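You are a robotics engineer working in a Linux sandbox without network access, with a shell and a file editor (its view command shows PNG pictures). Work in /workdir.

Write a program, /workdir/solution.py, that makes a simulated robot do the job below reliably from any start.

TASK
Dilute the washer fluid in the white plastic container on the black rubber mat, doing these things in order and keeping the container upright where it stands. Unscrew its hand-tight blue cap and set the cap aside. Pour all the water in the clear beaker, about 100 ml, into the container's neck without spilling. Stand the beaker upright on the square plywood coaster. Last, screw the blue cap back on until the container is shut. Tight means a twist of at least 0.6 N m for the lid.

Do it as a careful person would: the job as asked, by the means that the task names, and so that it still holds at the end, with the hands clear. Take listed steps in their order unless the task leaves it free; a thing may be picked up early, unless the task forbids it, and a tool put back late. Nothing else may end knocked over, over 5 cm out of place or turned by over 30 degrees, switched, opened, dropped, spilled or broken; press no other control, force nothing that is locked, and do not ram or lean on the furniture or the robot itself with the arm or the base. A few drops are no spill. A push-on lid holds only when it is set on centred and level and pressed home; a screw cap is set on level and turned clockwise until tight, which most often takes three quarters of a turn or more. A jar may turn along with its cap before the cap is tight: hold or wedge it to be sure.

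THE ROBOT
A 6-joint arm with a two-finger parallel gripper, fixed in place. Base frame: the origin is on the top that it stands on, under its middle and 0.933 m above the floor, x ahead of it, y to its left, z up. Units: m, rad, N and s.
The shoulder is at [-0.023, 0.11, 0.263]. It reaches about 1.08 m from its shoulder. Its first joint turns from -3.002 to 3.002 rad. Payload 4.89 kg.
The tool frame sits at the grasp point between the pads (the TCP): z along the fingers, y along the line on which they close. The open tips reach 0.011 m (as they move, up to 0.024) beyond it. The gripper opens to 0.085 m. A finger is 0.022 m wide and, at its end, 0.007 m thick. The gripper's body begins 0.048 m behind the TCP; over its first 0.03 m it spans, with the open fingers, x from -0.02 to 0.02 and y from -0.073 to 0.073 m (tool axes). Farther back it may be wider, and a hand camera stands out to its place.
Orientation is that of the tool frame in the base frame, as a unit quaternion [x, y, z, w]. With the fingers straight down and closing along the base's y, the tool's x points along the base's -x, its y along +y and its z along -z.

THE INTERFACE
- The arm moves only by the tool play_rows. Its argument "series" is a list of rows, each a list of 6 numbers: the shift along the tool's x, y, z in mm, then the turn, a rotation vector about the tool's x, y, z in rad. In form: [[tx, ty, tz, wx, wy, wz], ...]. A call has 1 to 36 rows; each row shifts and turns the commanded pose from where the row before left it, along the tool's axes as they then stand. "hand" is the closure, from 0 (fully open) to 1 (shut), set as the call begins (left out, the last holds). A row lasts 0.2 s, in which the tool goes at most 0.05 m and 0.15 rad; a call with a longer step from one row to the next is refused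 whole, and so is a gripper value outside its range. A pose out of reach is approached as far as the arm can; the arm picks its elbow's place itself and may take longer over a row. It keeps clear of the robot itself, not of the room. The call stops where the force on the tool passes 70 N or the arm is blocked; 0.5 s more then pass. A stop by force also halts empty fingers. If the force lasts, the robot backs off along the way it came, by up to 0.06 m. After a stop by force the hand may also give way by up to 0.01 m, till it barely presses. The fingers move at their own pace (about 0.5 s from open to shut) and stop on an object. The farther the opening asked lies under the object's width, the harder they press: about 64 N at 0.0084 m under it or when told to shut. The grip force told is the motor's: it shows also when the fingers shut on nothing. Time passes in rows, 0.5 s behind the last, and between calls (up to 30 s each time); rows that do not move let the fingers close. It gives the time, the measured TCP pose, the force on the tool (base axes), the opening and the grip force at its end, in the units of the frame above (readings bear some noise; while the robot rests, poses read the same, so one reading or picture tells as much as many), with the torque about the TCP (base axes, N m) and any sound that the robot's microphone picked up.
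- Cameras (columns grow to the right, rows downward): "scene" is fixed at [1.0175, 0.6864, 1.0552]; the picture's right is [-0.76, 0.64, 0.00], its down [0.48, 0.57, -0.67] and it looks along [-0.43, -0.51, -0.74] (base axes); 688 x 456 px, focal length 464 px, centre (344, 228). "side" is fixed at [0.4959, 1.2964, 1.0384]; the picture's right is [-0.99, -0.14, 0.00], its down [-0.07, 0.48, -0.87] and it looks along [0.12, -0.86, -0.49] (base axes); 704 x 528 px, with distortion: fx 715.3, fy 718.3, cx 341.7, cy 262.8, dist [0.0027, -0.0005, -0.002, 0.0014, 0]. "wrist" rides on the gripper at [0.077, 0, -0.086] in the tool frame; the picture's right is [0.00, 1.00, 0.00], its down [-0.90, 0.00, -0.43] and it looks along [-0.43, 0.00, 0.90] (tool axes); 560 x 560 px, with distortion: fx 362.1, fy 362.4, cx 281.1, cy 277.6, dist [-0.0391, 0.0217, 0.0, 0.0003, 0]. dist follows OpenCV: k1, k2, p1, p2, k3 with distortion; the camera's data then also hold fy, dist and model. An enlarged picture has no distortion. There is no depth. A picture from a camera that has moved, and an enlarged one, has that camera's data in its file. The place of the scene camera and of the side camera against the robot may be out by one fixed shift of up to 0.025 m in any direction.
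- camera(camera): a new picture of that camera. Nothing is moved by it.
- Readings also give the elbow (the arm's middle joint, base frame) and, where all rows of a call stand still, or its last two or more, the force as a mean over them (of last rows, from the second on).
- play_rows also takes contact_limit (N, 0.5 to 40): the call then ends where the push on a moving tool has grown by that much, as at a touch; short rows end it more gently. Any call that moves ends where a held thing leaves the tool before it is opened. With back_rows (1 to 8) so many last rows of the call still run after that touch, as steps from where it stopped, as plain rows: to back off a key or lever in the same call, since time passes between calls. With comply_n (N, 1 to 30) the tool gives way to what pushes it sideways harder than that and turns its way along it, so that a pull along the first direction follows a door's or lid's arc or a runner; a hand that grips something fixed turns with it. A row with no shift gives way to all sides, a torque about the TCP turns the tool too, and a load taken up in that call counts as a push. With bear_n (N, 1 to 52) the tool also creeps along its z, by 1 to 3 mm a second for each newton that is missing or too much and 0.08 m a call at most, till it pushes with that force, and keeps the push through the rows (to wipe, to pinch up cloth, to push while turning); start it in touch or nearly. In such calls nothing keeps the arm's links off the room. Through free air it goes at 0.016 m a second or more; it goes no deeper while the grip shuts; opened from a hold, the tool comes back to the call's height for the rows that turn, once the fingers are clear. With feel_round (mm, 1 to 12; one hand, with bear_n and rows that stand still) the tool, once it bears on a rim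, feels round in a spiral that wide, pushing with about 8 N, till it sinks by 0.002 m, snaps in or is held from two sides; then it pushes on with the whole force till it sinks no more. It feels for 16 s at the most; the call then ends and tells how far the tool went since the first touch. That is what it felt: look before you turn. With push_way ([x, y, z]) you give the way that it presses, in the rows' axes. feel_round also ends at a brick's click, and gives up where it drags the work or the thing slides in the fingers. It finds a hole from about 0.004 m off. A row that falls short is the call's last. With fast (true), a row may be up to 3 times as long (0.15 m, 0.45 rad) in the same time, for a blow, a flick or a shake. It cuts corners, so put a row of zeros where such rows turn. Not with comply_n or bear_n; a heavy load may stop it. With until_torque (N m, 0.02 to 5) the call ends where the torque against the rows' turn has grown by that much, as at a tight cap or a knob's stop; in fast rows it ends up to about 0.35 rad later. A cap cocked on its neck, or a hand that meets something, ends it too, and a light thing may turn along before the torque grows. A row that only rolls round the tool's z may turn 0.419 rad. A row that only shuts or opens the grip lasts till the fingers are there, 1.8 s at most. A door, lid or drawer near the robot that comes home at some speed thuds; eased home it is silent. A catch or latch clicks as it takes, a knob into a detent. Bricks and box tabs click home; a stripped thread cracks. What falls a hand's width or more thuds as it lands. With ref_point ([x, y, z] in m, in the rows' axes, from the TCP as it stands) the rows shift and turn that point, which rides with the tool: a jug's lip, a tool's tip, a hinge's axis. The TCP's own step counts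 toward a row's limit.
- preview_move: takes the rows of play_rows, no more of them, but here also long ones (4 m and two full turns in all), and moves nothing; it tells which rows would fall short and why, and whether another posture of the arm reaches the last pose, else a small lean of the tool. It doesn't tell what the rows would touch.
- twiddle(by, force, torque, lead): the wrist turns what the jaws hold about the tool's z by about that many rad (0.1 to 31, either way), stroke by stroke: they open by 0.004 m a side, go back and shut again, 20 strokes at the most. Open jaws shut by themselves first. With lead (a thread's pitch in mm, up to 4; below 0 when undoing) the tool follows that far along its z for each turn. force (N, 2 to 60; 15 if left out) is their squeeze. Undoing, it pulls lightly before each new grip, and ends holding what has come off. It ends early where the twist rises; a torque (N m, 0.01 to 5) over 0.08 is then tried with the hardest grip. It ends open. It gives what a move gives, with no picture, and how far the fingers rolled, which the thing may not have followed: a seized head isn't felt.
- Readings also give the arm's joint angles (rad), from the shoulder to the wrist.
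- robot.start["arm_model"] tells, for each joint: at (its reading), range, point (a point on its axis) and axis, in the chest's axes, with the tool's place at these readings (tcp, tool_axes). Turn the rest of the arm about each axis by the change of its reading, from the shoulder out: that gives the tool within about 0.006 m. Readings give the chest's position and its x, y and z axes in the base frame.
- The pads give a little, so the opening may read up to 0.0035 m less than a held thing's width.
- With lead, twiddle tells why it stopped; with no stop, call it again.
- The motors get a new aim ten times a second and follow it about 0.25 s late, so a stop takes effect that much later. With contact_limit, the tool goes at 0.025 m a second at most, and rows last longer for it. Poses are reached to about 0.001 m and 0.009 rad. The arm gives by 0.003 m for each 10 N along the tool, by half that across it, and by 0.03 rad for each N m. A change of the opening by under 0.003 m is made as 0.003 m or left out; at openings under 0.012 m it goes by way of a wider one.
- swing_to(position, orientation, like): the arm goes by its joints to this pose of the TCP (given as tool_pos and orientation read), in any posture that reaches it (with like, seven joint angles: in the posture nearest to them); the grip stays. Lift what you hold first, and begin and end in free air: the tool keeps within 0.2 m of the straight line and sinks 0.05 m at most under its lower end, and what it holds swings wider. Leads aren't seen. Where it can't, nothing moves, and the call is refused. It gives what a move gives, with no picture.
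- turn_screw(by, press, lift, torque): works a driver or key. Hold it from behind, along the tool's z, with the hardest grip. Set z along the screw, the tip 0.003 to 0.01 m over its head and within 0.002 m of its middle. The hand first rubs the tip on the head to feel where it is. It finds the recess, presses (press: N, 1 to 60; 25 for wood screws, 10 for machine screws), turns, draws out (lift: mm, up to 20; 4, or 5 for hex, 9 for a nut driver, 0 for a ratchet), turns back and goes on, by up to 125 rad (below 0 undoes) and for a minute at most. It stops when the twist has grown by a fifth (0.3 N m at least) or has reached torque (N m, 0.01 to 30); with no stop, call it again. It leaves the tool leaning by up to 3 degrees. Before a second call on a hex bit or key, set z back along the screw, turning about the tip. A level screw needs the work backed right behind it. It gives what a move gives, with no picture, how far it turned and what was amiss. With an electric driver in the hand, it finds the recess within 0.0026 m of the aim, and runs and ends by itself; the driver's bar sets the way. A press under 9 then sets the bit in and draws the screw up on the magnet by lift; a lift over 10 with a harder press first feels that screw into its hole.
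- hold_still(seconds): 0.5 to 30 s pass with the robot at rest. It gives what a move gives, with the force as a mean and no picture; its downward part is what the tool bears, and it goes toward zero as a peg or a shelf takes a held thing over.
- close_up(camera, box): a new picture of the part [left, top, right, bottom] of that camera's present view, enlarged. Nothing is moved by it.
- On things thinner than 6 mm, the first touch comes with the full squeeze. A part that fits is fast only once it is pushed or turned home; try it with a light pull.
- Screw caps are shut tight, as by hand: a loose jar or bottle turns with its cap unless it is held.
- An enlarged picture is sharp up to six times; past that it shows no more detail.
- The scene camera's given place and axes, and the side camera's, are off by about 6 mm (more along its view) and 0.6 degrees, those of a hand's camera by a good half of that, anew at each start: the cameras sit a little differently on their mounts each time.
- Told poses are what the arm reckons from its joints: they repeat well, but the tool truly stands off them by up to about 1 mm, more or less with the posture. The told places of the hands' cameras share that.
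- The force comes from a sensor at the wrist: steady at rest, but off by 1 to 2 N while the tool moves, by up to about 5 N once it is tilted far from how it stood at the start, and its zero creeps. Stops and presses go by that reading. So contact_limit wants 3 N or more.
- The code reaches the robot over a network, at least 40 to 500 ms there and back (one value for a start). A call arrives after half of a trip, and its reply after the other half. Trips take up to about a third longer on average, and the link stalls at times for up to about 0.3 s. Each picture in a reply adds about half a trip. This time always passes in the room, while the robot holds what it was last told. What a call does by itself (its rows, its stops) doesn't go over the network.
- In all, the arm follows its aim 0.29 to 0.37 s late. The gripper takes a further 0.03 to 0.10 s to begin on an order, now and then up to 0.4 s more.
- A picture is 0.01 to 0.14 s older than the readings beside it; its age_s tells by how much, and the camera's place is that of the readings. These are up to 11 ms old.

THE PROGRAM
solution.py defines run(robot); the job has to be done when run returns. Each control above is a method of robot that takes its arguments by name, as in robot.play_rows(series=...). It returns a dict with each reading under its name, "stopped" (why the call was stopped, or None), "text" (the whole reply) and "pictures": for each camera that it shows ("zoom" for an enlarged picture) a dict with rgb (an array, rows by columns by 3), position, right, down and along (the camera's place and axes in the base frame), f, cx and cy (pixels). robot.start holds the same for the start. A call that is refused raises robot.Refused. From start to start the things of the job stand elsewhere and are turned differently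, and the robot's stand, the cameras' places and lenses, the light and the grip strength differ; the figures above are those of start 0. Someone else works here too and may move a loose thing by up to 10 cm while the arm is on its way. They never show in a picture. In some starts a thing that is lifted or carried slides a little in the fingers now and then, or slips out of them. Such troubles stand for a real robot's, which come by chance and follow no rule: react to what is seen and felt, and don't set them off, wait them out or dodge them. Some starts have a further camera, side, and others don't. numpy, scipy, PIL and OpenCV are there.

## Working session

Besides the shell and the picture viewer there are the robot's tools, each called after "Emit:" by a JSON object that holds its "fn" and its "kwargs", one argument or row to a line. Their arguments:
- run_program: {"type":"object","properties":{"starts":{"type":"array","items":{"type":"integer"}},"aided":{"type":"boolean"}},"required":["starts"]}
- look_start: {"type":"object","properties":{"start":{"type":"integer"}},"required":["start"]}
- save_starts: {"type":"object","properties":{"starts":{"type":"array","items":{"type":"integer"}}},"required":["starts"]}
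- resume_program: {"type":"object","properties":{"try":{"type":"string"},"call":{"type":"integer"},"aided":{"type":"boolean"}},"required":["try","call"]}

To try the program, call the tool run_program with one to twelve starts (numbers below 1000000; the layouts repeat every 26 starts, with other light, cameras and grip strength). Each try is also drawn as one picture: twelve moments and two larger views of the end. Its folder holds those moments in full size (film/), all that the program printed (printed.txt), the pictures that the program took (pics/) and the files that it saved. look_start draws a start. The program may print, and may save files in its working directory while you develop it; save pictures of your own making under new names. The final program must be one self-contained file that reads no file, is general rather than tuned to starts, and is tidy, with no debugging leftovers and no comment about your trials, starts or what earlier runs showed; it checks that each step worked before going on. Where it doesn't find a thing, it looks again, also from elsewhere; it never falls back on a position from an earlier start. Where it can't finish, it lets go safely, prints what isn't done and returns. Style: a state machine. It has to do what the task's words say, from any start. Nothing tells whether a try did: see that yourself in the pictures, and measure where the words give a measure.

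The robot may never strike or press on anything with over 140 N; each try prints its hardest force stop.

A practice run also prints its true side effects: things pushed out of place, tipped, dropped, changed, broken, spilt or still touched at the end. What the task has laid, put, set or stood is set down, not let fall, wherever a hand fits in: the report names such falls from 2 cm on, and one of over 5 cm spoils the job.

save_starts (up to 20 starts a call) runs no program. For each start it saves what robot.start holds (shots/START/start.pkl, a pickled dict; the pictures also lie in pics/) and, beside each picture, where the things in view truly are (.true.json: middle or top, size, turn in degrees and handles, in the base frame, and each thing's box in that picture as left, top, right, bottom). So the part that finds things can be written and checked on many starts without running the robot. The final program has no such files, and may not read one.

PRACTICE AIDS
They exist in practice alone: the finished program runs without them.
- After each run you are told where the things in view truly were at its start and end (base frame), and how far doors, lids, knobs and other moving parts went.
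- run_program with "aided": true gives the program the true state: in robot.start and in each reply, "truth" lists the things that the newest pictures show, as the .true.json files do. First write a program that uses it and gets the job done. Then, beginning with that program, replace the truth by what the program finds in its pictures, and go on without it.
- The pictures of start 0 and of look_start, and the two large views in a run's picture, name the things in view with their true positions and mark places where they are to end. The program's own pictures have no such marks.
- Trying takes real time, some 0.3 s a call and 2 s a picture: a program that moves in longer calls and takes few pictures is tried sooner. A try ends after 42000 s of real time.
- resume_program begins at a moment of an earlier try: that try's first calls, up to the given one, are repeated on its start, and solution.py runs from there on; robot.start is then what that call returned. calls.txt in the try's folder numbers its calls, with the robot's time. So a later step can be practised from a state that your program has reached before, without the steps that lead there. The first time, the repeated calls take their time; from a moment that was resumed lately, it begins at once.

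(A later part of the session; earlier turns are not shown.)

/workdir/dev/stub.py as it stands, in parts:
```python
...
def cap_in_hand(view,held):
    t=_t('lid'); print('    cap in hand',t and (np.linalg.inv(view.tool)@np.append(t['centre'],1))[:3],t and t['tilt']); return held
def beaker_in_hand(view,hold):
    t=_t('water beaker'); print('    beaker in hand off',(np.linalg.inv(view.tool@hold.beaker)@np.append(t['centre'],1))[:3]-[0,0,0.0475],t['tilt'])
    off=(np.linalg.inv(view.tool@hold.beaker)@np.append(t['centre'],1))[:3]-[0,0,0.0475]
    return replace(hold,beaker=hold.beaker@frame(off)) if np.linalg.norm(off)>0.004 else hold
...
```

```bash
cd /workdir/runs; for d in 023*; do echo == $d; grep -v '^  #' $d/log.txt | grep -v '^[A-Z_]*$' | cut -c1-100 | sed 's/beaker in hand off/B/; s/cap in hand/C/' | sed -E 's/([0-9]\.[0-9]{4})[0-9]+/\1/g' | tr -s ' ' | tr '\n' ';'; echo; done
```

```text
== 023_start11
 C [-0.0007 -0.0002 0.0143] 0;above 0.0003;hold pitch 49.9999 spout -38.7480; B [ 0.0013 0.0009 -0.0008] 0; B [ 0.001 0.0009 -0.0004] 0;pour side -38.7480 fall 0.01;weight [-0.42 0.23 -0.31]; B [ 0.0015 0.0005 -0.0008] 0;above 0.0004; C [-0.0008 -0.0001 0.0151] 0; C [-0.0002 -0.0002 0.0144] 0;above seat 0.0155;above seat -9.9999e-05;screwed 3.1034;screwed 4.6184;
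== 023_start12
 C [-0.0017 -0.0006 0.0148] 0;above 0.0009;hold pitch 49.9999 spout -0.0061; B [ 0.0001 0.0004 -0.0006] 0; B [0.0002 0.0008 0.0002] 1;pour side -0.0061 fall 0.0101;weight [-0.5 0.54 0.66]; B [ 0.0014 0.0003 -0.0005] 2;above 0.0017; C [ 0.0005 -0.0002 0.014 ] 0; C [ 0.0011 -0.0006 0.0138] 0;above seat -0.0010;screwed 3.0983;screwed 4.6240;
== 023_start13
 C [0.0005 0.0003 0.0142] 0;above 0.0004;hold pitch 49.9999 spout 48.4476; B [ 0.0009 -0.0011 0.0001] 0; B [ 0.0011 -0.0018 -0.001 ] 3;pour side 48.4476 fall 0.0101;weight [0.02 0.39 0.35]; B [-0.0023 -0.0007 -0.0037] 6;above 0.0032; C [ 0.0006 -0.0006 0.0135] 0; C [-0.0001 -0.0004 0.0136] 0;above seat -0.0009;screwed 3.0995;screwed 4.6009;
== 023_start14
 C [ 0.0004 -0.0001 0.0138] 1;above 0.0006;hold pitch 40.0000 spout 28.0494; B [ 0.0008 -0.0006 -0.0007] 0; B [ 0.0011 -0.0012 -0.0004] 0;pour side 28.0494 fall 0.01;weight [-0.37 0.09 0.11]; B [ 0.0003 -0.0007 0.0002] 0;above 0.0002; C [ 0.0002 -0.0003 0.0148] 0; C [0. 0.0002 0.0153] 0;above seat 0.0006;screwed 3.0959;screwed 4.5949;
== 023_start15
 C [ 0.0009 -0.0001 0.0151] 0;above 0.0007;hold pitch 49.9999 spout 15.8638; B [ 0.0099 -0.0007 -0.0368] 1;TAKE_BEAKER: the beaker has slid in the fingers;PARK_BEAKER: the arm did not arrive (stopped in row 30: the held thing left the tool; the commanded ; MOVED water beaker [0.549, -0.356, 0.034] -> [0.542, -0.357, 0.034] 9.0 8.0;hold pitch 70.0000 spout -67.9586; MOVED water beaker [0.542, -0.357, 0.034] -> [0.544, -0.36, 0.033] 8.0 -1.0;TAKE_BEAKER: the beaker is not between the fingers; MOVED water beaker [0.545, -0.36, 0.033] -> [0.544, -0.357, 0.034] -1.0 -1.0;hold pitch 70.0000 spout -69.5720; MOVED water beaker [0.544, -0.357, 0.034] -> [0.547, -0.361, 0.033] -1.0 -4.0;TAKE_BEAKER: the beaker is not between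 the fingers; MOVED water beaker [0.547, -0.361, 0.033] -> [0.543, -0.36, 0.034] -4.0 -5.0; MOVED water beaker [0.543, -0.36, 0.034] -> [0.536, -0.36, 0.034] -5.0 -5.0;hold pitch 79.9999 spout -65.3843; MOVED water beaker [0.536, -0.36, 0.034] -> [0.536, -0.364, 0.033] -5.0 -24.0;TAKE_BEAKER: the beaker is not between the fingers;hold pitch 70.0000 spout -138.4860; MOVED water beaker [0.537, -0.366, 0.034] -> [0.542, -0.371, 0.033] -26.0 -3.0;TAKE_BEAKER: the beaker is not between the fingers; MOVED water beaker [0.542, -0.371, 0.033] -> [0.541, -0.368, 0.033] -3.0 -3.0;hold pitch 79.9999 spout -63.0663; MOVED water beaker [0.541, -0.368, 0.033] -> [0.543, -0.371, 0.034] -3.0 -18.0;TAKE_BEAKER: the beaker is not between the fingers; MOVED water beaker [0.543, -0.371, 0.034] -> [0.53, -0.367, 0.034] -18.0 -19.0;hold pitch 70.0000 spout -131.0003; MOVED water beaker [0.53, -0.367, 0.034] -> [0.531, -0.37, 0.033] -19.0 -5.0;TAKE_BEAKER: the beaker is not between the fingers; MOVED water beaker [0.531, -0.371, 0.033] -> [0.527, -0.367, 0.034] -5.0 -6.0;hold pitch 79.9999 spout -125.3221; MOVED water beaker [0.527, -0.367, 0.034] -> [0.53, -0.372, 0.033] -6.0 23.0;TAKE_BEAKER: the beaker is not between the fingers;give up;
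== 023_start16
 C [-0.0008 0.0002 0.0145] 0;above 0.0008;hold pitch 79.9999 spout 21.8864; B [ 0.0013 0.0002 -0.0032] 0; B [ 0.0011 -0.0003 -0.0059] 0;pour side 21.8864 fall 0.0101;weight [-0.86 -0.38 0.04]; B [-0.0013 -0.0014 -0.0012] 1;above 0.0013; C [ 0.0004 -0.0006 0.0137] 0; C [0.001 0. 0.007] 0;above seat -0.0072;screwed 3.0981;screwed 4.4901;
== 023_start17
 C [ 0.0002 -0. 0.0147] 0;above 0.0012;hold pitch 49.9999 spout 3.8617; B [ 0.0003 0.0004 -0.0009] 0; B [-0.0005 -0.0008 -0.001 ] 1;pour side 3.8617 fall 0.0101;weight [-0.79 -0.21 0.32]; B [ 0.001 -0.0005 -0.0023] 3;above 0.0041; C [0.0002 0.0002 0.0146] 0; C [0.0002 0. 0.0149] 1;above seat -0.0003;screwed 3.1031;screwed 4.6248;
== 023_start4
 C [ 0.001 -0.0002 0.0149] 0;above 0.0009;hold pitch 49.9999 spout 0.5667; B [ 0.0003 0.0004 -0.0002] 0; B [ 0.0007 -0. 0. ] 0;pour side 0.5667 fall 0.0101;weight [-0.69 -0.37 -0.34]; B [ 0.0007 -0.0005 -0.0004] 0;above 0.0003; C [0.0007 0.0004 0.0143] 0; C [0.0003 0.0005 0.0145] 0;above seat -0.0004;screwed 3.0983;screwed 4.5835;
== 023_start5
 C [0.0013 0.0004 0.0143] 1;above 0.0008;hold pitch 49.9999 spout 20.9821; B [ 0.0004 -0.0011 0.0005] 0; B [-0.0003 -0.0013 0.0001] 0;pour side 20.9821 fall 0.0101;weight [-0.32 -0.29 -0.08]; B [-0.0001 -0.0006 0.0001] 0;above 0.0005; C [-0.0009 0.0005 0.0141] 0; C [-0.0026 0.0002 0.014 ] 0;above seat 0.0151;above seat -0.0004;screwed 3.1031; JUG TURNED -10.0 -11.0;screwed 4.6190;
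== 023_start6
 C [-0.0007 0.0001 0.0132] 0;above -0.0004;hold pitch 49.9999 spout 53.9591; B [ 0.0015 -0.002 0. ] 0; B [ 0.0018 -0.002 0. ] 0;pour side 53.9591 fall 0.01;weight [-0.24 0.04 0.02]; B [ 0.0017 -0.002 -0.0005] 1;above 0.0009; C [ 0.0013 -0.0004 0.0144] 0; C [0.0015 0.0002 0.0129] 1;above seat -0.0019;screwed 3.1004;screwed 4.6035;
== 023_start8
 C [0.0002 0.0001 0.0148] 1;above 0.0212;hold pitch 49.9999 spout -142.3533; B [ 0.0021 0.0008 -0.0014] 0; B [ 0.0022 0.0017 -0.0018] 1;pour side 0.0 fall 0.0116;weight [ 0.07 -0.65 -0.24]; B [ 0.0011 0.0013 -0.0058] 5;above 0.0048; C [-0.0005 -0.0003 0.0153] 0; C [-0.0005 0.0004 0.0094] 0;above seat -0.0050;screwed 3.0915;screwed 4.8028;
== 023_start9
 C [-0.0007 -0.0001 0.0143] 0;above 0.0007;hold pitch 40.0000 spout 20.9944; B [-0. -0.0006 -0.0016] 0; B [-0.0003 -0.0006 -0.0018] 0;pour side 20.9944 fall 0.0101;weight [0.53 0.79 0.24]; B [ 0.0005 -0.0006 -0.0016] 0;above 0.0017; C [-0.0004 -0. 0.0147] 0; C [-0.0004 0.0004 0.0147] 0;SET_CAP_ON: nothing bears what was to be set down; JUG TURNED -84.0 -91.0;SET_CAP_ASIDE: the arm did not arrive (stopped in row 6: the force on the tool passed its limit at 7; JUG TURNED -91.0 -92.0; JUG TURNED -92.0 -109.0; MOVED lid [0.284, -0.526, 0.308] -> [0.264, -0.578, 0.308] -18.0 -27.0;SET_CAP_ASIDE: the arm did not arrive (stopped in row 5: the force on the tool passed its limit at 7; JUG TURNED -109.0 -111.0; MOVED washer fluid container [0.298, -0.534, 0.181] -> [0.301, -0.577, 0.18] -111.0 -148.0; JUG TURNED -111.0 -148.0;SET_CAP_ASIDE: the arm did not arrive (stopped in row 5: the force on the tool passed its limit at 7; JUG TURNED -148.0 -146.0; MOVED washer fluid container [0.3, -0.576, 0.18] -> [0.279, -0.588, 0.18] -146.0 -133.0; JUG TURNED -146.0 -133.0;SET_CAP_ASIDE: the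 arm did not arrive (stopped in row 5: the force on the tool passed its limit at 9; JUG TURNED -133.0 -137.0; JUG TURNED -137.0 -135.0;SET_CAP_ASIDE: the arm did not arrive (stopped in row 5: the force on the tool passed its limit at 7; JUG TURNED -135.0 -136.0; JUG TURNED -136.0 -131.0;SET_CAP_ASIDE: the arm did not arrive (stopped in row 5: the held thing left the tool; the commanded; JUG TURNED -131.0 -78.0; JUG TURNED -78.0 -175.0; JUG TURNED -175.0 -180.0; JUG TURNED -180.0 179.0;Traceback (most recent call last):; File "solution.py", line 1388, in run; try: job.run(); ~~~~~~~^^; File "solution.py", line 1036, in run; state = getattr(self, state.name.lower())(); File "solution.py", line 1281, in fetch_cap; pose = self.cap_poses(top)[0]; ~~~~~~~~~~~~~~~~~~~^^^;IndexError: index 0 is out of bounds for axis 0 with size 0;
```

```bash
cd /workdir/runs; sed -n '/^SET_CAP_ON/,$p' 023_start9/log.txt | head -22 | cut -c1-200; echo; sed -n '/^SET_CAP_ASIDE/,/^TAKE/p' 023_start8/log.txt | cut -c1-200; echo; sed -n '/^TAKE_B/,$p' 023_start15/log.txt | head -20 | cut -c1-200; echo;  sed -n '/^UNSCREW/,/^SET_CAP_AS/p' 023_start13/log.txt | cut -c1-200;  sed -n '/^TIGHTEN/,$p' 023_start13/log.txt | cut -c1-200
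```

```text
SET_CAP_ON
  #129 play_rows t=247 [0.3097, -0.4597, 0.4308] F [1.9, 0.7, -0.9] M [0.01, 0.18, 0.12] w 0.0467 g 69.6 
  #132 play_rows t=251 [0.2989, -0.4583, 0.3587] F [0.8, 0.9, 0.9] M [-0.13, 0.11, 0.01] w 0.0467 g 69.8 
    cap in hand [-0.0004  0.0004  0.0147] 0
  #136 play_rows{'contact_limit': 4} t=258 [0.2979, -0.458, 0.3091] F [0.3, 0.8, -0.1] M [-0.12, 0.04, -0.01] w 0.0467 g 69.4 stopped in row 21: the force on the tool changed by as much as was asked; 
  #137 play_rows t=259 [0.298, -0.4581, 0.3091] F [-1.8, 4.4, 2.6] M [-0.13, -0.05, 0.0] w 0.0467 g 69.2 
  #139 play_rows{'contact_limit': 4} t=262 [0.298, -0.458, 0.3091] F [0.6, 0.8, 0.0] M [-0.15, -0.06, 0.01] w 0.0467 g 69.4 stopped in row 4: the force on the tool changed by as much as was asked; the
  #140 play_rows t=263 [0.298, -0.458, 0.3091] F [0.4, 1.1, 2.5] M [-0.13, 0.01, 0.0] w 0.0467 g 69.5 
  #142 play_rows{'contact_limit': 4} t=265 [0.298, -0.458, 0.3091] F [0.7, 0.3, 0.1] M [-0.14, -0.01, 0.0] w 0.0467 g 69.3 stopped in row 3: the force on the tool changed by as much as was asked; the 
  #143 play_rows t=267 [0.298, -0.458, 0.3091] F [0.5, 1.2, 2.3] M [-0.15, 0.0, 0.0] w 0.0467 g 69.2 
  #145 play_rows{'contact_limit': 4} t=269 [0.298, -0.458, 0.3091] F [0.5, 0.3, 0.1] M [-0.13, 0.05, -0.01] w 0.0467 g 69.4 stopped in row 3: the force on the tool changed by as much as was asked; the
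  #146 play_rows t=271 [0.298, -0.4581, 0.3091] F [0.4, 1.1, 2.3] M [-0.13, -0.01, -0.02] w 0.0467 g 69.5 
SET_CAP_ON: nothing bears what was to be set down
RECOVER
  #148 hold_still{'seconds': 1.0} t=273 [0.298, -0.4581, 0.3091] F [0.4, 1.0, 2.1] M [-0.13, -0.01, -0.02] w 0.0467 g 69.6 mean force: [0.28, 0.98, 2.29]
SET_CAP_ASIDE
    JUG TURNED -84.0 -91.0
  #149 play_rows t=276 [0.2828, -0.5284, 0.3152] F [5.3, 9.4, 0.7] M [0.05, 0.02, 0.0] w 0.0504 g 68.8 stops so far: 1, the hardest at 70 N | stopped in row 6: the force on the tool passed its limit a
SET_CAP_ASIDE: the arm did not arrive (stopped in row 6: the force on the tool passed its limit at 70 N (the readings are from after the stop); the commanded pose is now the measured one)
RECOVER
    JUG TURNED -91.0 -92.0
  #150 hold_still{'seconds': 1.0} t=278 [0.2843, -0.526, 0.3153] F [5.7, 8.8, 2.0] M [0.14, 0.04, 0.0] w 0.0504 g 68.7 mean force: [5.55, 9.18, 1.8] | stops so far: 1, the hardest at 70 N

SET_CAP_ASIDE
  #63 play_rows t=144 [0.588, -0.349, 0.0916] F [0.1, 0.1, 0.1] M [0.0, 0.02, 0.01] w 0.0468 g 74.6 
    cap in hand [0.0002 0.0001 0.0148] 1
  #67 play_rows{'contact_limit': 4} t=148 [0.588, -0.3492, 0.0814] F [0.2, 0.0, 0.1] M [-0.01, 0.03, 0.01] w 0.0 g 41.9 stopped in row 6: the held thing left the tool; the commanded pose is now the me
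  #68 play_rows t=150 [0.5879, -0.3495, 0.0804] F [0.0, -0.2, 0.3] M [0.03, 0.0, 0.0] w 0.0 g 58.1 
  #70 play_rows{'contact_limit': 4} t=153 [0.5881, -0.3497, 0.0622] F [-0.2, 0.1, 1.2] M [-0.01, -0.05, 0.01] w 0.0 g 64.6 stopped in row 10: the force on the tool changed by as much as was asked; the
  #71 play_rows t=155 [0.5881, -0.3497, 0.0622] F [-0.7, 0.3, 2.9] M [0.01, -0.03, 0.02] w 0.0 g 64.5 
above 0.021200000000000004
  #73 play_rows{'hand': 0.0} t=158 [0.5881, -0.3494, 0.061] F [0.0, 0.0, -0.2] M [0.01, 0.0, -0.02] w 0.0852 g 0.0 mean force: [-0.19, 0.06, 0.92]
  #74 play_rows t=160 [0.5872, -0.3488, 0.0903] F [-0.1, -0.2, -0.5] M [0.04, -0.01, -0.01] w 0.0852 g 0.2 
TAKE_BEAKER

TAKE_BEAKER
  #74 play_rows t=166 [0.544, -0.5691, 0.216] F [0.4, 1.2, 0.6] M [-0.19, 0.07, 0.11] w 0.0853 g 0.1 
hold pitch 49.999999999999986 spout 15.863889629908895
  #77 play_rows t=171 [0.5949, -0.4844, 0.1413] F [-0.2, 0.1, 1.0] M [-0.04, -0.02, 0.05] w 0.0853 g 0.0 
  #80 play_rows{'contact_limit': 5} t=176 [0.5467, -0.4901, 0.083] F [-0.3, -0.7, 0.9] M [0.07, -0.02, -0.02] w 0.0853 g 0.1 
  #83 play_rows{'hand': 1.0} t=180 [0.5465, -0.4903, 0.0837] F [0.2, 1.3, 1.0] M [0.0, -0.05, 0.04] w 0.068 g 60.4 mean force: [0.14, 0.75, 1.31]
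  #84 play_rows t=182 [0.5469, -0.4903, 0.1331] F [-0.7, 0.5, -1.4] M [-0.07, -0.06, 0.07] w 0.0685 g 60.8 
    beaker in hand off [ 0.0099 -0.0007 -0.0368] 1
TAKE_BEAKER: the beaker has slid in the fingers
RECOVER
  #87 hold_still{'seconds': 1.0} t=185 [0.5468, -0.4904, 0.1332] F [-0.7, -0.2, -1.4] M [0.0, -0.08, 0.0] w 0.0685 g 60.3 mean force: [-0.89, 0.01, -1.67]
PARK_BEAKER
  #88 play_rows t=193 [0.5596, -0.4119, 0.1782] F [0.0, -1.3, -1.3] M [0.09, -0.17, -0.03] w 0.0 g 37.7 stopped in row 30: the held thing left the tool; the commanded pose is now the measured one
PARK_BEAKER: the arm did not arrive (stopped in row 30: the held thing left the tool; the commanded pose is now the measured one)
RECOVER
    MOVED water beaker [0.549, -0.356, 0.034] -> [0.542, -0.357, 0.034] 9.0 8.0
  #89 hold_still{'seconds': 1.0} t=194 [0.5596, -0.4119, 0.178] F [0.0, -1.1, -1.0] M [0.09, -0.16, -0.05] w 0.0 g 48.2 mean force: [-0.24, -1.18, -1.27]
  #90 play_rows{'contact_limit': 10} t=198 [0.5596, -0.4117, 0.2534] F [0.1, -1.4, -1.4] M [0.09, -0.17, -0.05] w 0.0 g 48.9 
  #91 play_rows{'hand': 0.0} t=200 [0.5596, -0.4117, 0.2532] F [-0.4, -1.5, -1.7] M [0.09, -0.23, 0.01] w 0.0848 g 0.0 mean force: [-0.09, -1.44, -1.66]
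TAKE_BEAKER

UNSCREW
  #36 play_rows t=81 [0.7921, 0.3263, 0.3559] F [-0.3, 0.0, 0.0] M [0.0, -0.05, -0.02] w 0.0852 g 0.1 
  #39 play_rows{'contact_limit': 6} t=85 [0.7919, 0.3261, 0.3054] F [0.0, 0.4, 0.4] M [-0.04, 0.0, 0.0] w 0.0852 g 0.1 
  #41 play_rows{'hand': 1.0} t=88 [0.7919, 0.326, 0.3063] F [0.2, 0.0, 3.0] M [0.0, 0.02, 0.21] w 0.0472 g 75.0 mean force: [-0.02, 0.11, 2.27]
  #42 play_rows{'bear_n': 22} t=94 [0.7917, 0.326, 0.3066] F [-2.4, -0.6, 22.5] M [-0.02, 0.25, -0.05] w 0.0472 g 74.0 
  #43 play_rows{'bear_n': 2, 'until_torque': 0.5} t=98 [0.7919, 0.326, 0.3072] F [0.0, 0.3, 2.9] M [-0.03, -0.01, -0.05] w 0.0472 g 74.3 
  #44 play_rows{'bear_n': 2, 'until_torque': 0.5} t=102 [0.7918, 0.326, 0.3077] F [0.2, 0.6, 3.0] M [-0.04, 0.03, -0.06] w 0.0472 g 74.2 
  #45 play_rows{'bear_n': 2, 'until_torque': 0.5} t=106 [0.7917, 0.326, 0.3082] F [0.6, 0.2, 0.9] M [-0.02, 0.02, -0.08] w 0.0472 g 74.3 
  #46 play_rows{'bear_n': 2, 'until_torque': 0.5} t=108 [0.7917, 0.326, 0.3083] F [0.6, 0.6, 3.0] M [-0.08, 0.04, -0.06] w 0.0472 g 73.9 
  #47 play_rows t=109 [0.7917, 0.326, 0.3083] F [0.5, 0.4, -2.2] M [-0.09, 0.04, -0.02] w 0.0472 g 74.0 mean force: [0.56, 0.61, -1.35]
  #48 play_rows t=111 [0.7917, 0.326, 0.3083] F [1.7, 0.9, -5.2] M [-0.19, 0.23, 0.01] w 0.0472 g 74.5 mean force: [0.57, 0.59, -4.75]
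  #49 play_rows t=112 [0.7917, 0.326, 0.3083] F [1.8, 1.1, 2.9] M [-0.18, 0.27, 0.01] w 0.0472 g 73.9 mean force: [1.46, 1.17, 1.64]
  #50 play_rows{'hand': 0.224} t=114 [0.7915, 0.3259, 0.3072] F [0.1, 0.5, 0.4] M [-0.05, -0.01, -0.02] w 0.066 g 0.0 mean force: [0.4, 0.63, 0.67]
  #51 play_rows t=117 [0.7914, 0.3261, 0.307] F [0.3, 0.2, 0.5] M [0.0, 0.03, -0.03] w 0.066 g 0.1 
  #53 play_rows{'hand': 1.0} t=120 [0.7914, 0.326, 0.3075] F [0.4, 0.2, 0.5] M [-0.03, 0.04, 0.01] w 0.0472 g 75.0 mean force: [0.25, 0.18, 0.86]
  #54 play_rows{'bear_n': 2, 'until_torque': 0.5} t=124 [0.7915, 0.3257, 0.3081] F [0.4, -0.1, 0.9] M [0.02, 0.01, -0.06] w 0.0472 g 75.3 
  #55 play_rows{'bear_n': 2, 'until_torque': 0.5} t=128 [0.7916, 0.3258, 0.3085] F [2.3, 0.6, 1.3] M [0.13, 0.25, -0.04] w 0.0472 g 75.6 
  #56 play_rows{'bear_n': 2, 'until_torque': 0.5} t=132 [0.7918, 0.3259, 0.3086] F [-0.5, 1.2, 2.9] M [-0.12, 0.03, -0.04] w 0.0472 g 75.4 
  #57 play_rows{'bear_n': 2, 'until_torque': 0.5} t=135 [0.7918, 0.3263, 0.3085] F [-0.4, 0.7, 2.5] M [-0.04, -0.02, 0.0] w 0.0472 g 75.6 
  #58 play_rows t=137 [0.7919, 0.3266, 0.3097] F [0.1, 0.4, -0.2] M [-0.04, -0.01, 0.0] w 0.0472 g 75.3 mean force: [-0.01, 0.28, -0.1]
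  #59 play_rows t=138 [0.7916, 0.3265, 0.3104] F [0.1, 0.5, -0.1] M [-0.05, -0.01, -0.03] w 0.0472 g 75.2 mean force: [0.09, 0.48, -0.22]
  #60 play_rows t=140 [0.7916, 0.3262, 0.3124] F [0.0, 0.6, 0.1] M [-0.07, 0.0, -0.04] w 0.0472 g 75.2 mean force: [0.03, 0.46, 0.18]
  #61 play_rows t=141 [0.7918, 0.3263, 0.3139] F [0.0, 0.4, 0.0] M [-0.07, -0.01, -0.04] w 0.0472 g 74.9 mean force: [-0.06, 0.41, 0.07]
  #62 play_rows t=143 [0.7916, 0.3263, 0.3153] F [0.1, 0.3, 0.3] M [-0.04, 0.01, -0.02] w 0.0472 g 74.6 mean force: [-0.03, 0.36, 0.22]
  #63 play_rows t=146 [0.7918, 0.326, 0.365] F [0.0, 0.7, -0.7] M [-0.07, 0.01, -0.03] w 0.0472 g 75.5 
SET_CAP_ASIDE
TIGHTEN
  #144 play_rows t=303 [0.793, 0.3264, 0.3602] F [0.2, 0.1, 0.0] M [-0.03, 0.02, -0.04] w 0.0664 g 0.1 
  #147 play_rows{'contact_limit': 6} t=308 [0.7932, 0.3264, 0.3097] F [0.0, 0.2, 1.0] M [-0.03, 0.0, -0.02] w 0.0664 g 0.1 
  #149 play_rows{'hand': 1.0} t=311 [0.7931, 0.3257, 0.3102] F [1.0, -2.4, 2.9] M [-0.05, 0.01, -0.02] w 0.0476 g 75.5 mean force: [0.45, -1.82, 2.31]
  #150 play_rows{'bear_n': 8, 'until_torque': 0.3} t=315 [0.7925, 0.3252, 0.3095] F [-3.5, -4.6, 8.7] M [-0.03, 0.07, 0.01] w 0.0476 g 76.0 
  #151 play_rows{'bear_n': 8, 'until_torque': 0.3} t=319 [0.7917, 0.3248, 0.3092] F [-4.3, -2.4, 6.5] M [-0.02, 0.06, 0.04] w 0.0476 g 75.3 
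  #152 play_rows{'bear_n': 8, 'until_torque': 0.3} t=324 [0.7906, 0.3253, 0.3087] F [-1.6, 1.7, 8.0] M [-0.09, 0.14, 0.04] w 0.0476 g 75.7 
  #153 play_rows{'bear_n': 8, 'until_torque': 0.3} t=328 [0.7904, 0.3261, 0.3083] F [-1.6, 1.5, 7.8] M [-0.03, 0.08, 0.02] w 0.0476 g 75.2 
screwed 3.0995490245254866
  #154 play_rows{'bear_n': 2} t=329 [0.7904, 0.3261, 0.3083] F [-1.4, 3.3, 3.0] M [-0.01, 0.04, 0.02] w 0.0476 g 75.8 mean force: [-1.18, 2.26, 2.91]
  #155 play_rows{'hand': 0.224} t=331 [0.7903, 0.3261, 0.3083] F [0.2, 0.0, 0.6] M [0.01, 0.01, -0.04] w 0.066 g 0.1 mean force: [0.04, 0.18, 0.62]
  #156 play_rows t=335 [0.7909, 0.3255, 0.3075] F [0.4, 0.6, 0.5] M [-0.07, 0.07, -0.02] w 0.066 g 0.1 
  #158 play_rows{'hand': 1.0} t=338 [0.791, 0.326, 0.308] F [-1.0, 3.1, 1.1] M [-0.15, -0.01, -0.03] w 0.0476 g 75.5 mean force: [-0.6, 2.74, 0.74]
  #159 play_rows{'bear_n': 8, 'until_torque': 0.3} t=342 [0.791, 0.3265, 0.3073] F [2.1, 5.1, 8.9] M [-0.05, 0.13, 0.01] w 0.0476 g 75.8 
  #160 play_rows{'bear_n': 8, 'until_torque': 0.3} t=345 [0.7917, 0.3269, 0.3071] F [1.6, 2.1, 1.3] M [-0.12, 0.19, -0.43] w 0.0476 g 75.1 stopped in row 14: the torque grew by the amount asked; the c
  #161 play_rows{'bear_n': 22} t=348 [0.7917, 0.3268, 0.307] F [-1.4, 0.2, 22.6] M [-0.15, 0.3, 0.51] w 0.0476 g 75.6 
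  #162 play_rows{'bear_n': 22} t=350 [0.7917, 0.3268, 0.307] F [-1.3, -0.1, 22.7] M [-0.1, 0.3, 0.64] w 0.0476 g 75.2 
  #163 play_rows{'bear_n': 22} t=352 [0.7917, 0.3268, 0.3069] F [-1.3, -0.5, 22.1] M [-0.05, 0.29, 0.77] w 0.0476 g 75.6 
  #164 play_rows{'bear_n': 22} t=355 [0.7916, 0.3267, 0.307] F [2.7, 1.6, 22.0] M [-0.12, 0.36, 0.91] w 0.0476 g 75.3 
  #165 play_rows{'bear_n': 22} t=357 [0.7917, 0.3268, 0.3069] F [-1.5, -0.7, 22.4] M [-0.07, 0.27, 1.04] w 0.0476 g 75.5 
screwed 4.600923303437353
  #166 play_rows{'bear_n': 2} t=359 [0.7917, 0.3267, 0.307] F [4.8, 1.8, 2.9] M [0.0, 0.16, 0.94] w 0.0476 g 75.4 mean force: [3.93, 1.53, 4.19]
  #167 play_rows{'hand': 0.224} t=360 [0.7918, 0.3267, 0.3069] F [0.0, 0.2, 0.8] M [-0.01, 0.0, -0.03] w 0.0664 g 0.0 mean force: [0.32, 0.29, 0.77]
  #168 play_rows t=363 [0.7912, 0.3265, 0.3562] F [0.1, 0.6, 0.2] M [-0.07, 0.02, -0.01] w 0.0664 g 0.0 
```

```bash
cd /workdir/dev; ls -la; cat mk.sh; wc -l p*.py dbg.py stub.py
```

```text
total 124
drwxr-xr-x 3 agent agent  4096 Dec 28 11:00 .
drwxr-xr-x 8 agent agent  4096 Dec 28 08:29 ..
-rw-r--r-- 1 agent agent  3696 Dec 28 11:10 dbg.py
-rw-r--r-- 1 agent agent   358 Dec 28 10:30 load.py
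-rw-r--r-- 1 agent agent  3213 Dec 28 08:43 mats.pkl
-rwxr-xr-x 1 agent agent    67 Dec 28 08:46 mk.sh
-rw-r--r-- 1 agent agent   609 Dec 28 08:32 mont.py
drwxr-xr-x 2 agent agent  4096 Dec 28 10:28 old
-rw-r--r-- 1 agent agent  3804 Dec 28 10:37 p0_head.py
-rw-r--r-- 1 agent agent  8889 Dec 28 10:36 p1_model.py
-rw-r--r-- 1 agent agent 11449 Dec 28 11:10 p2_plan.py
-rw-r--r-- 1 agent agent  9214 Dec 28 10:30 p3_view.py
-rw-r--r-- 1 agent agent  4804 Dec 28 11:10 p5_motion.py
-rw-r--r-- 1 agent agent  7715 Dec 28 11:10 p6_job.py
-rw-r--r-- 1 agent agent 14573 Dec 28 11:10 p7_states.py
-rw-r--r-- 1 agent agent  1353 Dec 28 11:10 stub.py
-rw-r--r-- 1 agent agent   548 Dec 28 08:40 t_mat.py
-rw-r--r-- 1 agent agent  1073 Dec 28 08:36 util.py
-rw-r--r-- 1 agent agent   366 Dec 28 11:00 x1.py
#!/bin/bash
cd /workdir/dev; cat p[0-9]_*.py "$@" > ../solution.py
  112 p0_head.py
  177 p1_model.py
  238 p2_plan.py
  194 p3_view.py
  116 p5_motion.py
  160 p6_job.py
  337 p7_states.py
   31 dbg.py
   26 stub.py
 1391 total
```

```bash
cd /workdir/dev; cat p0_head.py p1_model.py
```

```text
"""Dilute the washer fluid: uncap the container, pour the beaker's water in, stand the beaker
on the coaster and screw the cap back on.

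The file runs from the bottom layer up: geometry, a model of the arm and the room, planning,
vision, motion, and last the state machine that does the job. Units are m, rad, N and s, and
places are in the base frame unless a comment says otherwise.
"""
import itertools
from collections import Counter
from dataclasses import dataclass, replace
from enum import Enum, auto

import cv2
import numpy as np
from scipy import ndimage, optimize
from scipy.sparse.csgraph import dijkstra
from scipy.spatial.transform import Rotation

# Sizes of the things of the job.
MAT_TOP, MAT_LENGTH, MAT_WIDTH = 0.016, 0.93, 0.5
JUG_RADIUS, SHOULDER_APEX, SHOULDER_SLOPE = 0.102, 0.296, 0.55
NECK_RADIUS, NECK_TOP = 0.0215, 0.299
CAP_RADIUS, CAP_HEIGHT, CAP_TOP = 0.024, 0.022, 0.303
BEAKER_RADIUS, BEAKER_HEIGHT, SPOUT_RADIUS = 0.035, 0.095, 0.0395
COASTER_SIDE, COASTER_TOP = 0.09, 0.024
THREAD_LEAD = 0.004 / (2 * np.pi)
FULL_OPENING, CAP_OPENING = 0.085, 0.066

UP = np.array([0.0, 0.0, 1.0])


# ------------------------------------------------------------------------------------ geometry

def unit(v):
    return v / np.maximum(np.linalg.norm(v, axis=-1, keepdims=True), 1e-12)


def dot(a, b):
    return np.sum(a * b, axis=-1)


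def wrap(angle):
    return (angle + np.pi) % (2 * np.pi) - np.pi


def heading(angle):
    """Level unit vector(s) at this angle from the base's x."""
    angle = np.asarray(angle, float)
    return np.stack([np.cos(angle), np.sin(angle), np.zeros_like(angle)], axis=-1)


def at_height(place, z):
    return np.array([place[0], place[1], z])


def apart(a, b):
    """Level distance."""
    return np.linalg.norm((a - b)[..., :2], axis=-1)


def frame(position=(0.0, 0.0, 0.0), turn=(0.0, 0.0, 0.0)):
    """4 x 4 pose(s) from position(s) and rotation vector(s)."""
    position, turn = np.broadcast_arrays(np.asarray(position, float), np.asarray(turn, float))
    pose = np.zeros(position.shape[:-1] + (4, 4))
    rotations = Rotation.from_rotvec(np.array(turn).reshape(-1, 3)).as_matrix()
    pose[..., :3, :3] = rotations.reshape(position.shape[:-1] + (3, 3))
    pose[..., :3, 3] = position
    pose[..., 3, 3] = 1.0
    return pose


def about(axis, angle):
    return np.asarray(angle, float)[..., None] * np.eye(3)[axis]


def tool_pose(position, azimuth, pitch, roll=0.0):
    """Fingers along the azimuth, pitched down; the camera is on top (or ahead) at roll 0."""
    return (frame(position, about(2, azimuth)) @ frame(turn=about(1, np.pi / 2 + np.asarray(pitch)))
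            @ frame(turn=about(2, np.pi + np.asarray(roll))))


def shifted(pose, shift):
    return frame(shift) @ pose


def carry_points(pose, points):
    """Points given in the frame(s) of pose, expressed in the parent frame."""
    return points @ np.swapaxes(pose[..., :3, :3], -1, -2) + pose[..., None, :3, 3]


def difference(a, b):
    """Shift and rotation vector that lead from pose a to pose b, in a's axes."""
    step = np.linalg.inv(a) @ b
    return step[:3, 3], Rotation.from_matrix(step[:3, :3]).as_rotvec()


def straight(a, b, step=0.01, turn_step=0.05):
    """Poses on the straight way from a (left out) to b."""
    shift, turn = difference(a, b)
    count = int(max(np.linalg.norm(shift) / step, np.linalg.norm(turn) / turn_step)) + 1
    share = np.arange(1, count + 1)[:, None] / count
    return a @ frame(share * shift, share * turn)


def circle(radius, z, count):
    return radius * heading(np.arange(count) * 2 * np.pi / count) + z * UP


def segment_distance(points, a, b):
    span = b - a
    share = np.clip(dot(points - a, span) / dot(span, span), 0.0, 1.0)
    return np.linalg.norm(points - a - share[..., None] * span, axis=-1)


# ------------------------------------------------------------------------ the arm and the room

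def hand_balls(opening):
    """Balls (x, y, z, radius; tool frame) that cover the hand at this opening."""
    half = opening / 2
    tip = 0.011 + 0.26 * (FULL_OPENING - opening)
    balls = [(0, 0, -0.088, 0.036), (0, 0, -0.12, 0.04), (-0.042, 0, -0.105, 0.03),
             (0.083, 0, -0.1, 0.023), (0.055, 0, -0.118, 0.012)]
    for side in (1, -1):
        balls += [(x, side * (half + 0.004), tip - back, 0.005)
                  for x in (-0.007, 0.007) for back in (0.004, 0.016, 0.028)]
        balls += [(x, side * (half + out), tip - 0.047, 0.011) for x in (-0.007, 0.007) for out in (0.008, 0.022)]
        balls += [(0, side * (half / 2 + 0.039), -0.058, 0.016), (0, side * 0.055, -0.085, 0.018),
                  (0, side * 0.028, -0.07, 0.021)]
    return np.array(balls)


def cap_rims(margin=0.0):
    """Points on the cap's upper and lower edge, from the middle of its top."""
    return np.vstack([circle(CAP_RADIUS + margin, z, 48) for z in (margin, -CAP_HEIGHT - margin)])


def cap_balls(pose):
    """Balls that fill a cap whose top has this pose."""
    points = carry_points(pose, circle(CAP_RADIUS - CAP_HEIGHT / 2, -CAP_HEIGHT / 2, 8))
    return np.column_stack([points, np.full(len(points), CAP_HEIGHT / 2 + 0.002)])


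def beaker_balls(pose):
    """Small balls on the wall of a beaker whose foot has this pose."""
    rings = [circle(BEAKER_RADIUS, z, 16) for z in np.linspace(0.0, BEAKER_HEIGHT, 6)]
    points = carry_points(pose, np.vstack(rings))
    return np.column_stack([points, np.full(len(points), 0.001)])


class Arm:
    """Kinematics of the six-joint arm, with the sizes that the robot tells.

    Joint vectors hold the six joints that move. The elbow stays up and the wrist is never flipped.
    """
    MOVING = [0, 1, 3, 4, 5, 6]

    def __init__(self, start):
        model = start["arm_model"]
        point, axis = np.array(model["point"]), np.array(model["axis"])
        self.shoulder = point[0] + np.array(start["chest position"])
        self.upper = np.linalg.norm(np.cross(point[3] - point[1], axis[1]))
        self.fore = np.linalg.norm(np.cross(point[4] - point[3], axis[1]))
        self.upper_side, self.fore_side, self.hand_side = (point[[1, 4, 5]] - point[0]) @ axis[1]
        self.wrist_link = (point[5] - point[6]) @ axis[5]
        self.hand_length = (np.array(model["tcp"]) - point[5]) @ axis[6]
        self.low, self.high = np.array(model["range"])[self.MOVING].T + [[0.06], [-0.06]]
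        # Keep the elbow from swinging out behind, from locking straight and from folding up.
        self.low[1], self.low[2], self.high[2] = -0.6, 0.25, 2.62

    def bearing(self, place):
        return np.arctan2(place[1] - self.shoulder[1], place[0] - self.shoulder[0])

    def joints(self, poses):
        """Joint angles for the poses; NaN where the arm cannot or should not go."""
        x, z = poses[..., :3, 0], poses[..., :3, 2]
        centre = poses[..., :3, 3] - self.hand_length * z - self.shoulder
        with np.errstate(invalid="ignore"):
            base = (np.arctan2(centre[..., 1], centre[..., 0])
                    - np.arcsin(self.hand_side / np.hypot(centre[..., 0], centre[..., 1])))
            out, side = heading(base), heading(base + np.pi / 2)
            link = unit(np.cross(z, side))
            reach = centre - self.wrist_link * link
            ahead, above = dot(reach, out), reach[..., 2]
            elbow = np.arccos((ahead ** 2 + above ** 2 - self.upper ** 2 - self.fore ** 2)
                              / (2 * self.upper * self.fore))
            lift = np.arctan2(ahead, above) - np.arctan2(self.fore * np.sin(elbow),
                                                         self.upper + self.fore * np.cos(elbow))
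            middle = (self.low[3] + self.high[3]) / 2
            bend = wrap(lift + elbow + np.pi / 2 - np.arctan2(dot(link, out), link[..., 2]) - middle) + middle
            q = np.stack([base, lift, elbow, bend, np.arccos(dot(z, side)),
                          np.arctan2(-dot(x, np.cross(z, link)), -dot(x, link))], axis=-1)
        return np.where(self.allowed(q)[..., None], q, np.nan)

    def allowed(self, q):
        return np.all((q >= self.low) & (q <= self.high), axis=-1) & (np.sin(q[..., 4]) > 0.3)

    def chain(self, q):
        """Tool pose(s), and the links as (one end, other end, radius)."""
        out, side = heading(q[..., 0]), heading(q[..., 0] + np.pi / 2)

        def leaning(angle):
            return np.sin(angle)[..., None] * out + np.cos(angle)[..., None] * UP

        elbow = self.shoulder + self.upper * leaning(q[..., 1])
        reach = elbow + self.fore * leaning(q[..., 1] + q[..., 2])
        link = leaning(q[..., 1] + q[..., 2] - q[..., 3] + np.pi / 2)
        knuckle = reach + self.hand_side * side
        centre = knuckle + self.wrist_link * link
        z = np.cos(q[..., 4:5]) * side + np.sin(q[..., 4:5]) * np.cross(side, link)
        x = -np.cos(q[..., 5:6]) * link - np.sin(q[..., 5:6]) * np.cross(z, link)
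        pose = np.zeros(q.shape[:-1] + (4, 4))
        pose[..., :3, :] = np.stack([x, np.cross(z, x), z, centre + self.hand_length * z], axis=-1)
        pose[..., 3, 3] = 1.0
        links = [(self.shoulder + self.upper_side * side, elbow + self.upper_side * side, 0.058),
                 (elbow + (self.upper_side + 0.02) * side, elbow, 0.064),
                 (elbow + self.fore_side * side, reach + self.fore_side * side, 0.046),
                 (reach - 0.015 * side, knuckle, 0.044),
                 (knuckle - 0.025 * link, centre, 0.044),
                 (centre - 0.025 * z, centre + 0.095 * z, 0.043)]
        return pose, links

    def gap(self, q, room, balls):
        """Least distance of the arm and the hand's balls from the room and from the arm itself."""
        gaps = np.full(q.shape[:-1], -1.0)
        valid = self.allowed(q)
        if not valid.any():
            return gaps
        pose, links = self.chain(q[valid])
        points, radii = [], []
        for (a, b, radius), count in zip(links, (6, 3, 10, 4, 4, 4)):
            points.append(a[:, None] + np.linspace(0, 1, count)[:, None] * (b - a)[:, None])
            radii.append(np.full(count, radius))
        points.append(carry_points(pose, balls[:, :3]))
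        radii.append(balls[:, 3])
        least = (room.distance(np.hstack(points)) - np.hstack(radii)).min(axis=1)
        column = (at_height(self.shoulder, 0.0), self.shoulder + 0.02 * UP, 0.085)
        post = (np.array([-0.1, -0.17, 0.0]), np.array([-0.1, -0.17, 1.5]), 0.035)
        for (a, b, radius), first in ((column, 3), (post, 0), (links[0], 3), (links[2], 6)):
            spacing = segment_distance(np.hstack(points[first:]), a[..., None, :], b[..., None, :])
            least = np.minimum(least, (spacing - np.hstack(radii[first:])).min(axis=1) - radius - 0.015)
        gaps[valid] = least
        return gaps


@dataclass(frozen=True)
class Mat:
    """The rubber mat; `back` is the bearing from its middle to the wall behind it."""
    middle: np.ndarray
    back: float

    def local(self, points):
        """Distances from the middle toward the wall, and along it."""
        offset = points[..., :2] - self.middle[:2]
        return offset @ heading(self.back)[:2], offset @ heading(self.back + np.pi / 2)[:2]

    def inset(self, points):
        across, along = self.local(points)
        return np.minimum(MAT_WIDTH / 2 - np.abs(across), MAT_LENGTH / 2 - np.abs(along))


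@dataclass(frozen=True)
class Room:
    """What the arm has to keep clear of. `stands` lists (place, radius, top) of lower things."""
    mat: Mat
    jug: np.ndarray
    stands: tuple = ()
    wall_doubt: float = 0.0
    floor: float = MAT_TOP

    @property
    def without_jug(self):
        return replace(self, jug=np.full(3, 9.0))

    def jug_distance(self, points):
        radius, z = np.hypot(points[..., 0] - self.jug[0], points[..., 1] - self.jug[1]), points[..., 2]
        shoulder = (z - SHOULDER_APEX + SHOULDER_SLOPE * radius) / np.hypot(1, SHOULDER_SLOPE)
        neck = np.hypot(np.maximum(radius - NECK_RADIUS, 0), np.maximum(z - NECK_TOP, 0))
        return np.minimum(np.maximum(radius - JUG_RADIUS, shoulder), neck)

    def distance(self, points):
        x, y, z = np.moveaxis(points, -1, 0)
        across, _ = self.mat.local(points)
        wall = MAT_WIDTH / 2 - across - self.wall_doubt
        aisle = np.maximum(across + MAT_WIDTH / 2 + 0.12, z - 0.14)
        plate = np.maximum(np.maximum(np.abs(x) - 0.15, np.abs(y + 0.045) - 0.18), z - 0.11)
        least = np.minimum.reduce([z - self.floor, wall, aisle, plate, self.jug_distance(points)])
        for place, radius, top in self.stands:
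            least = np.minimum(least, np.maximum(np.hypot(x - place[0], y - place[1]) - radius, z - top))
        return least
```

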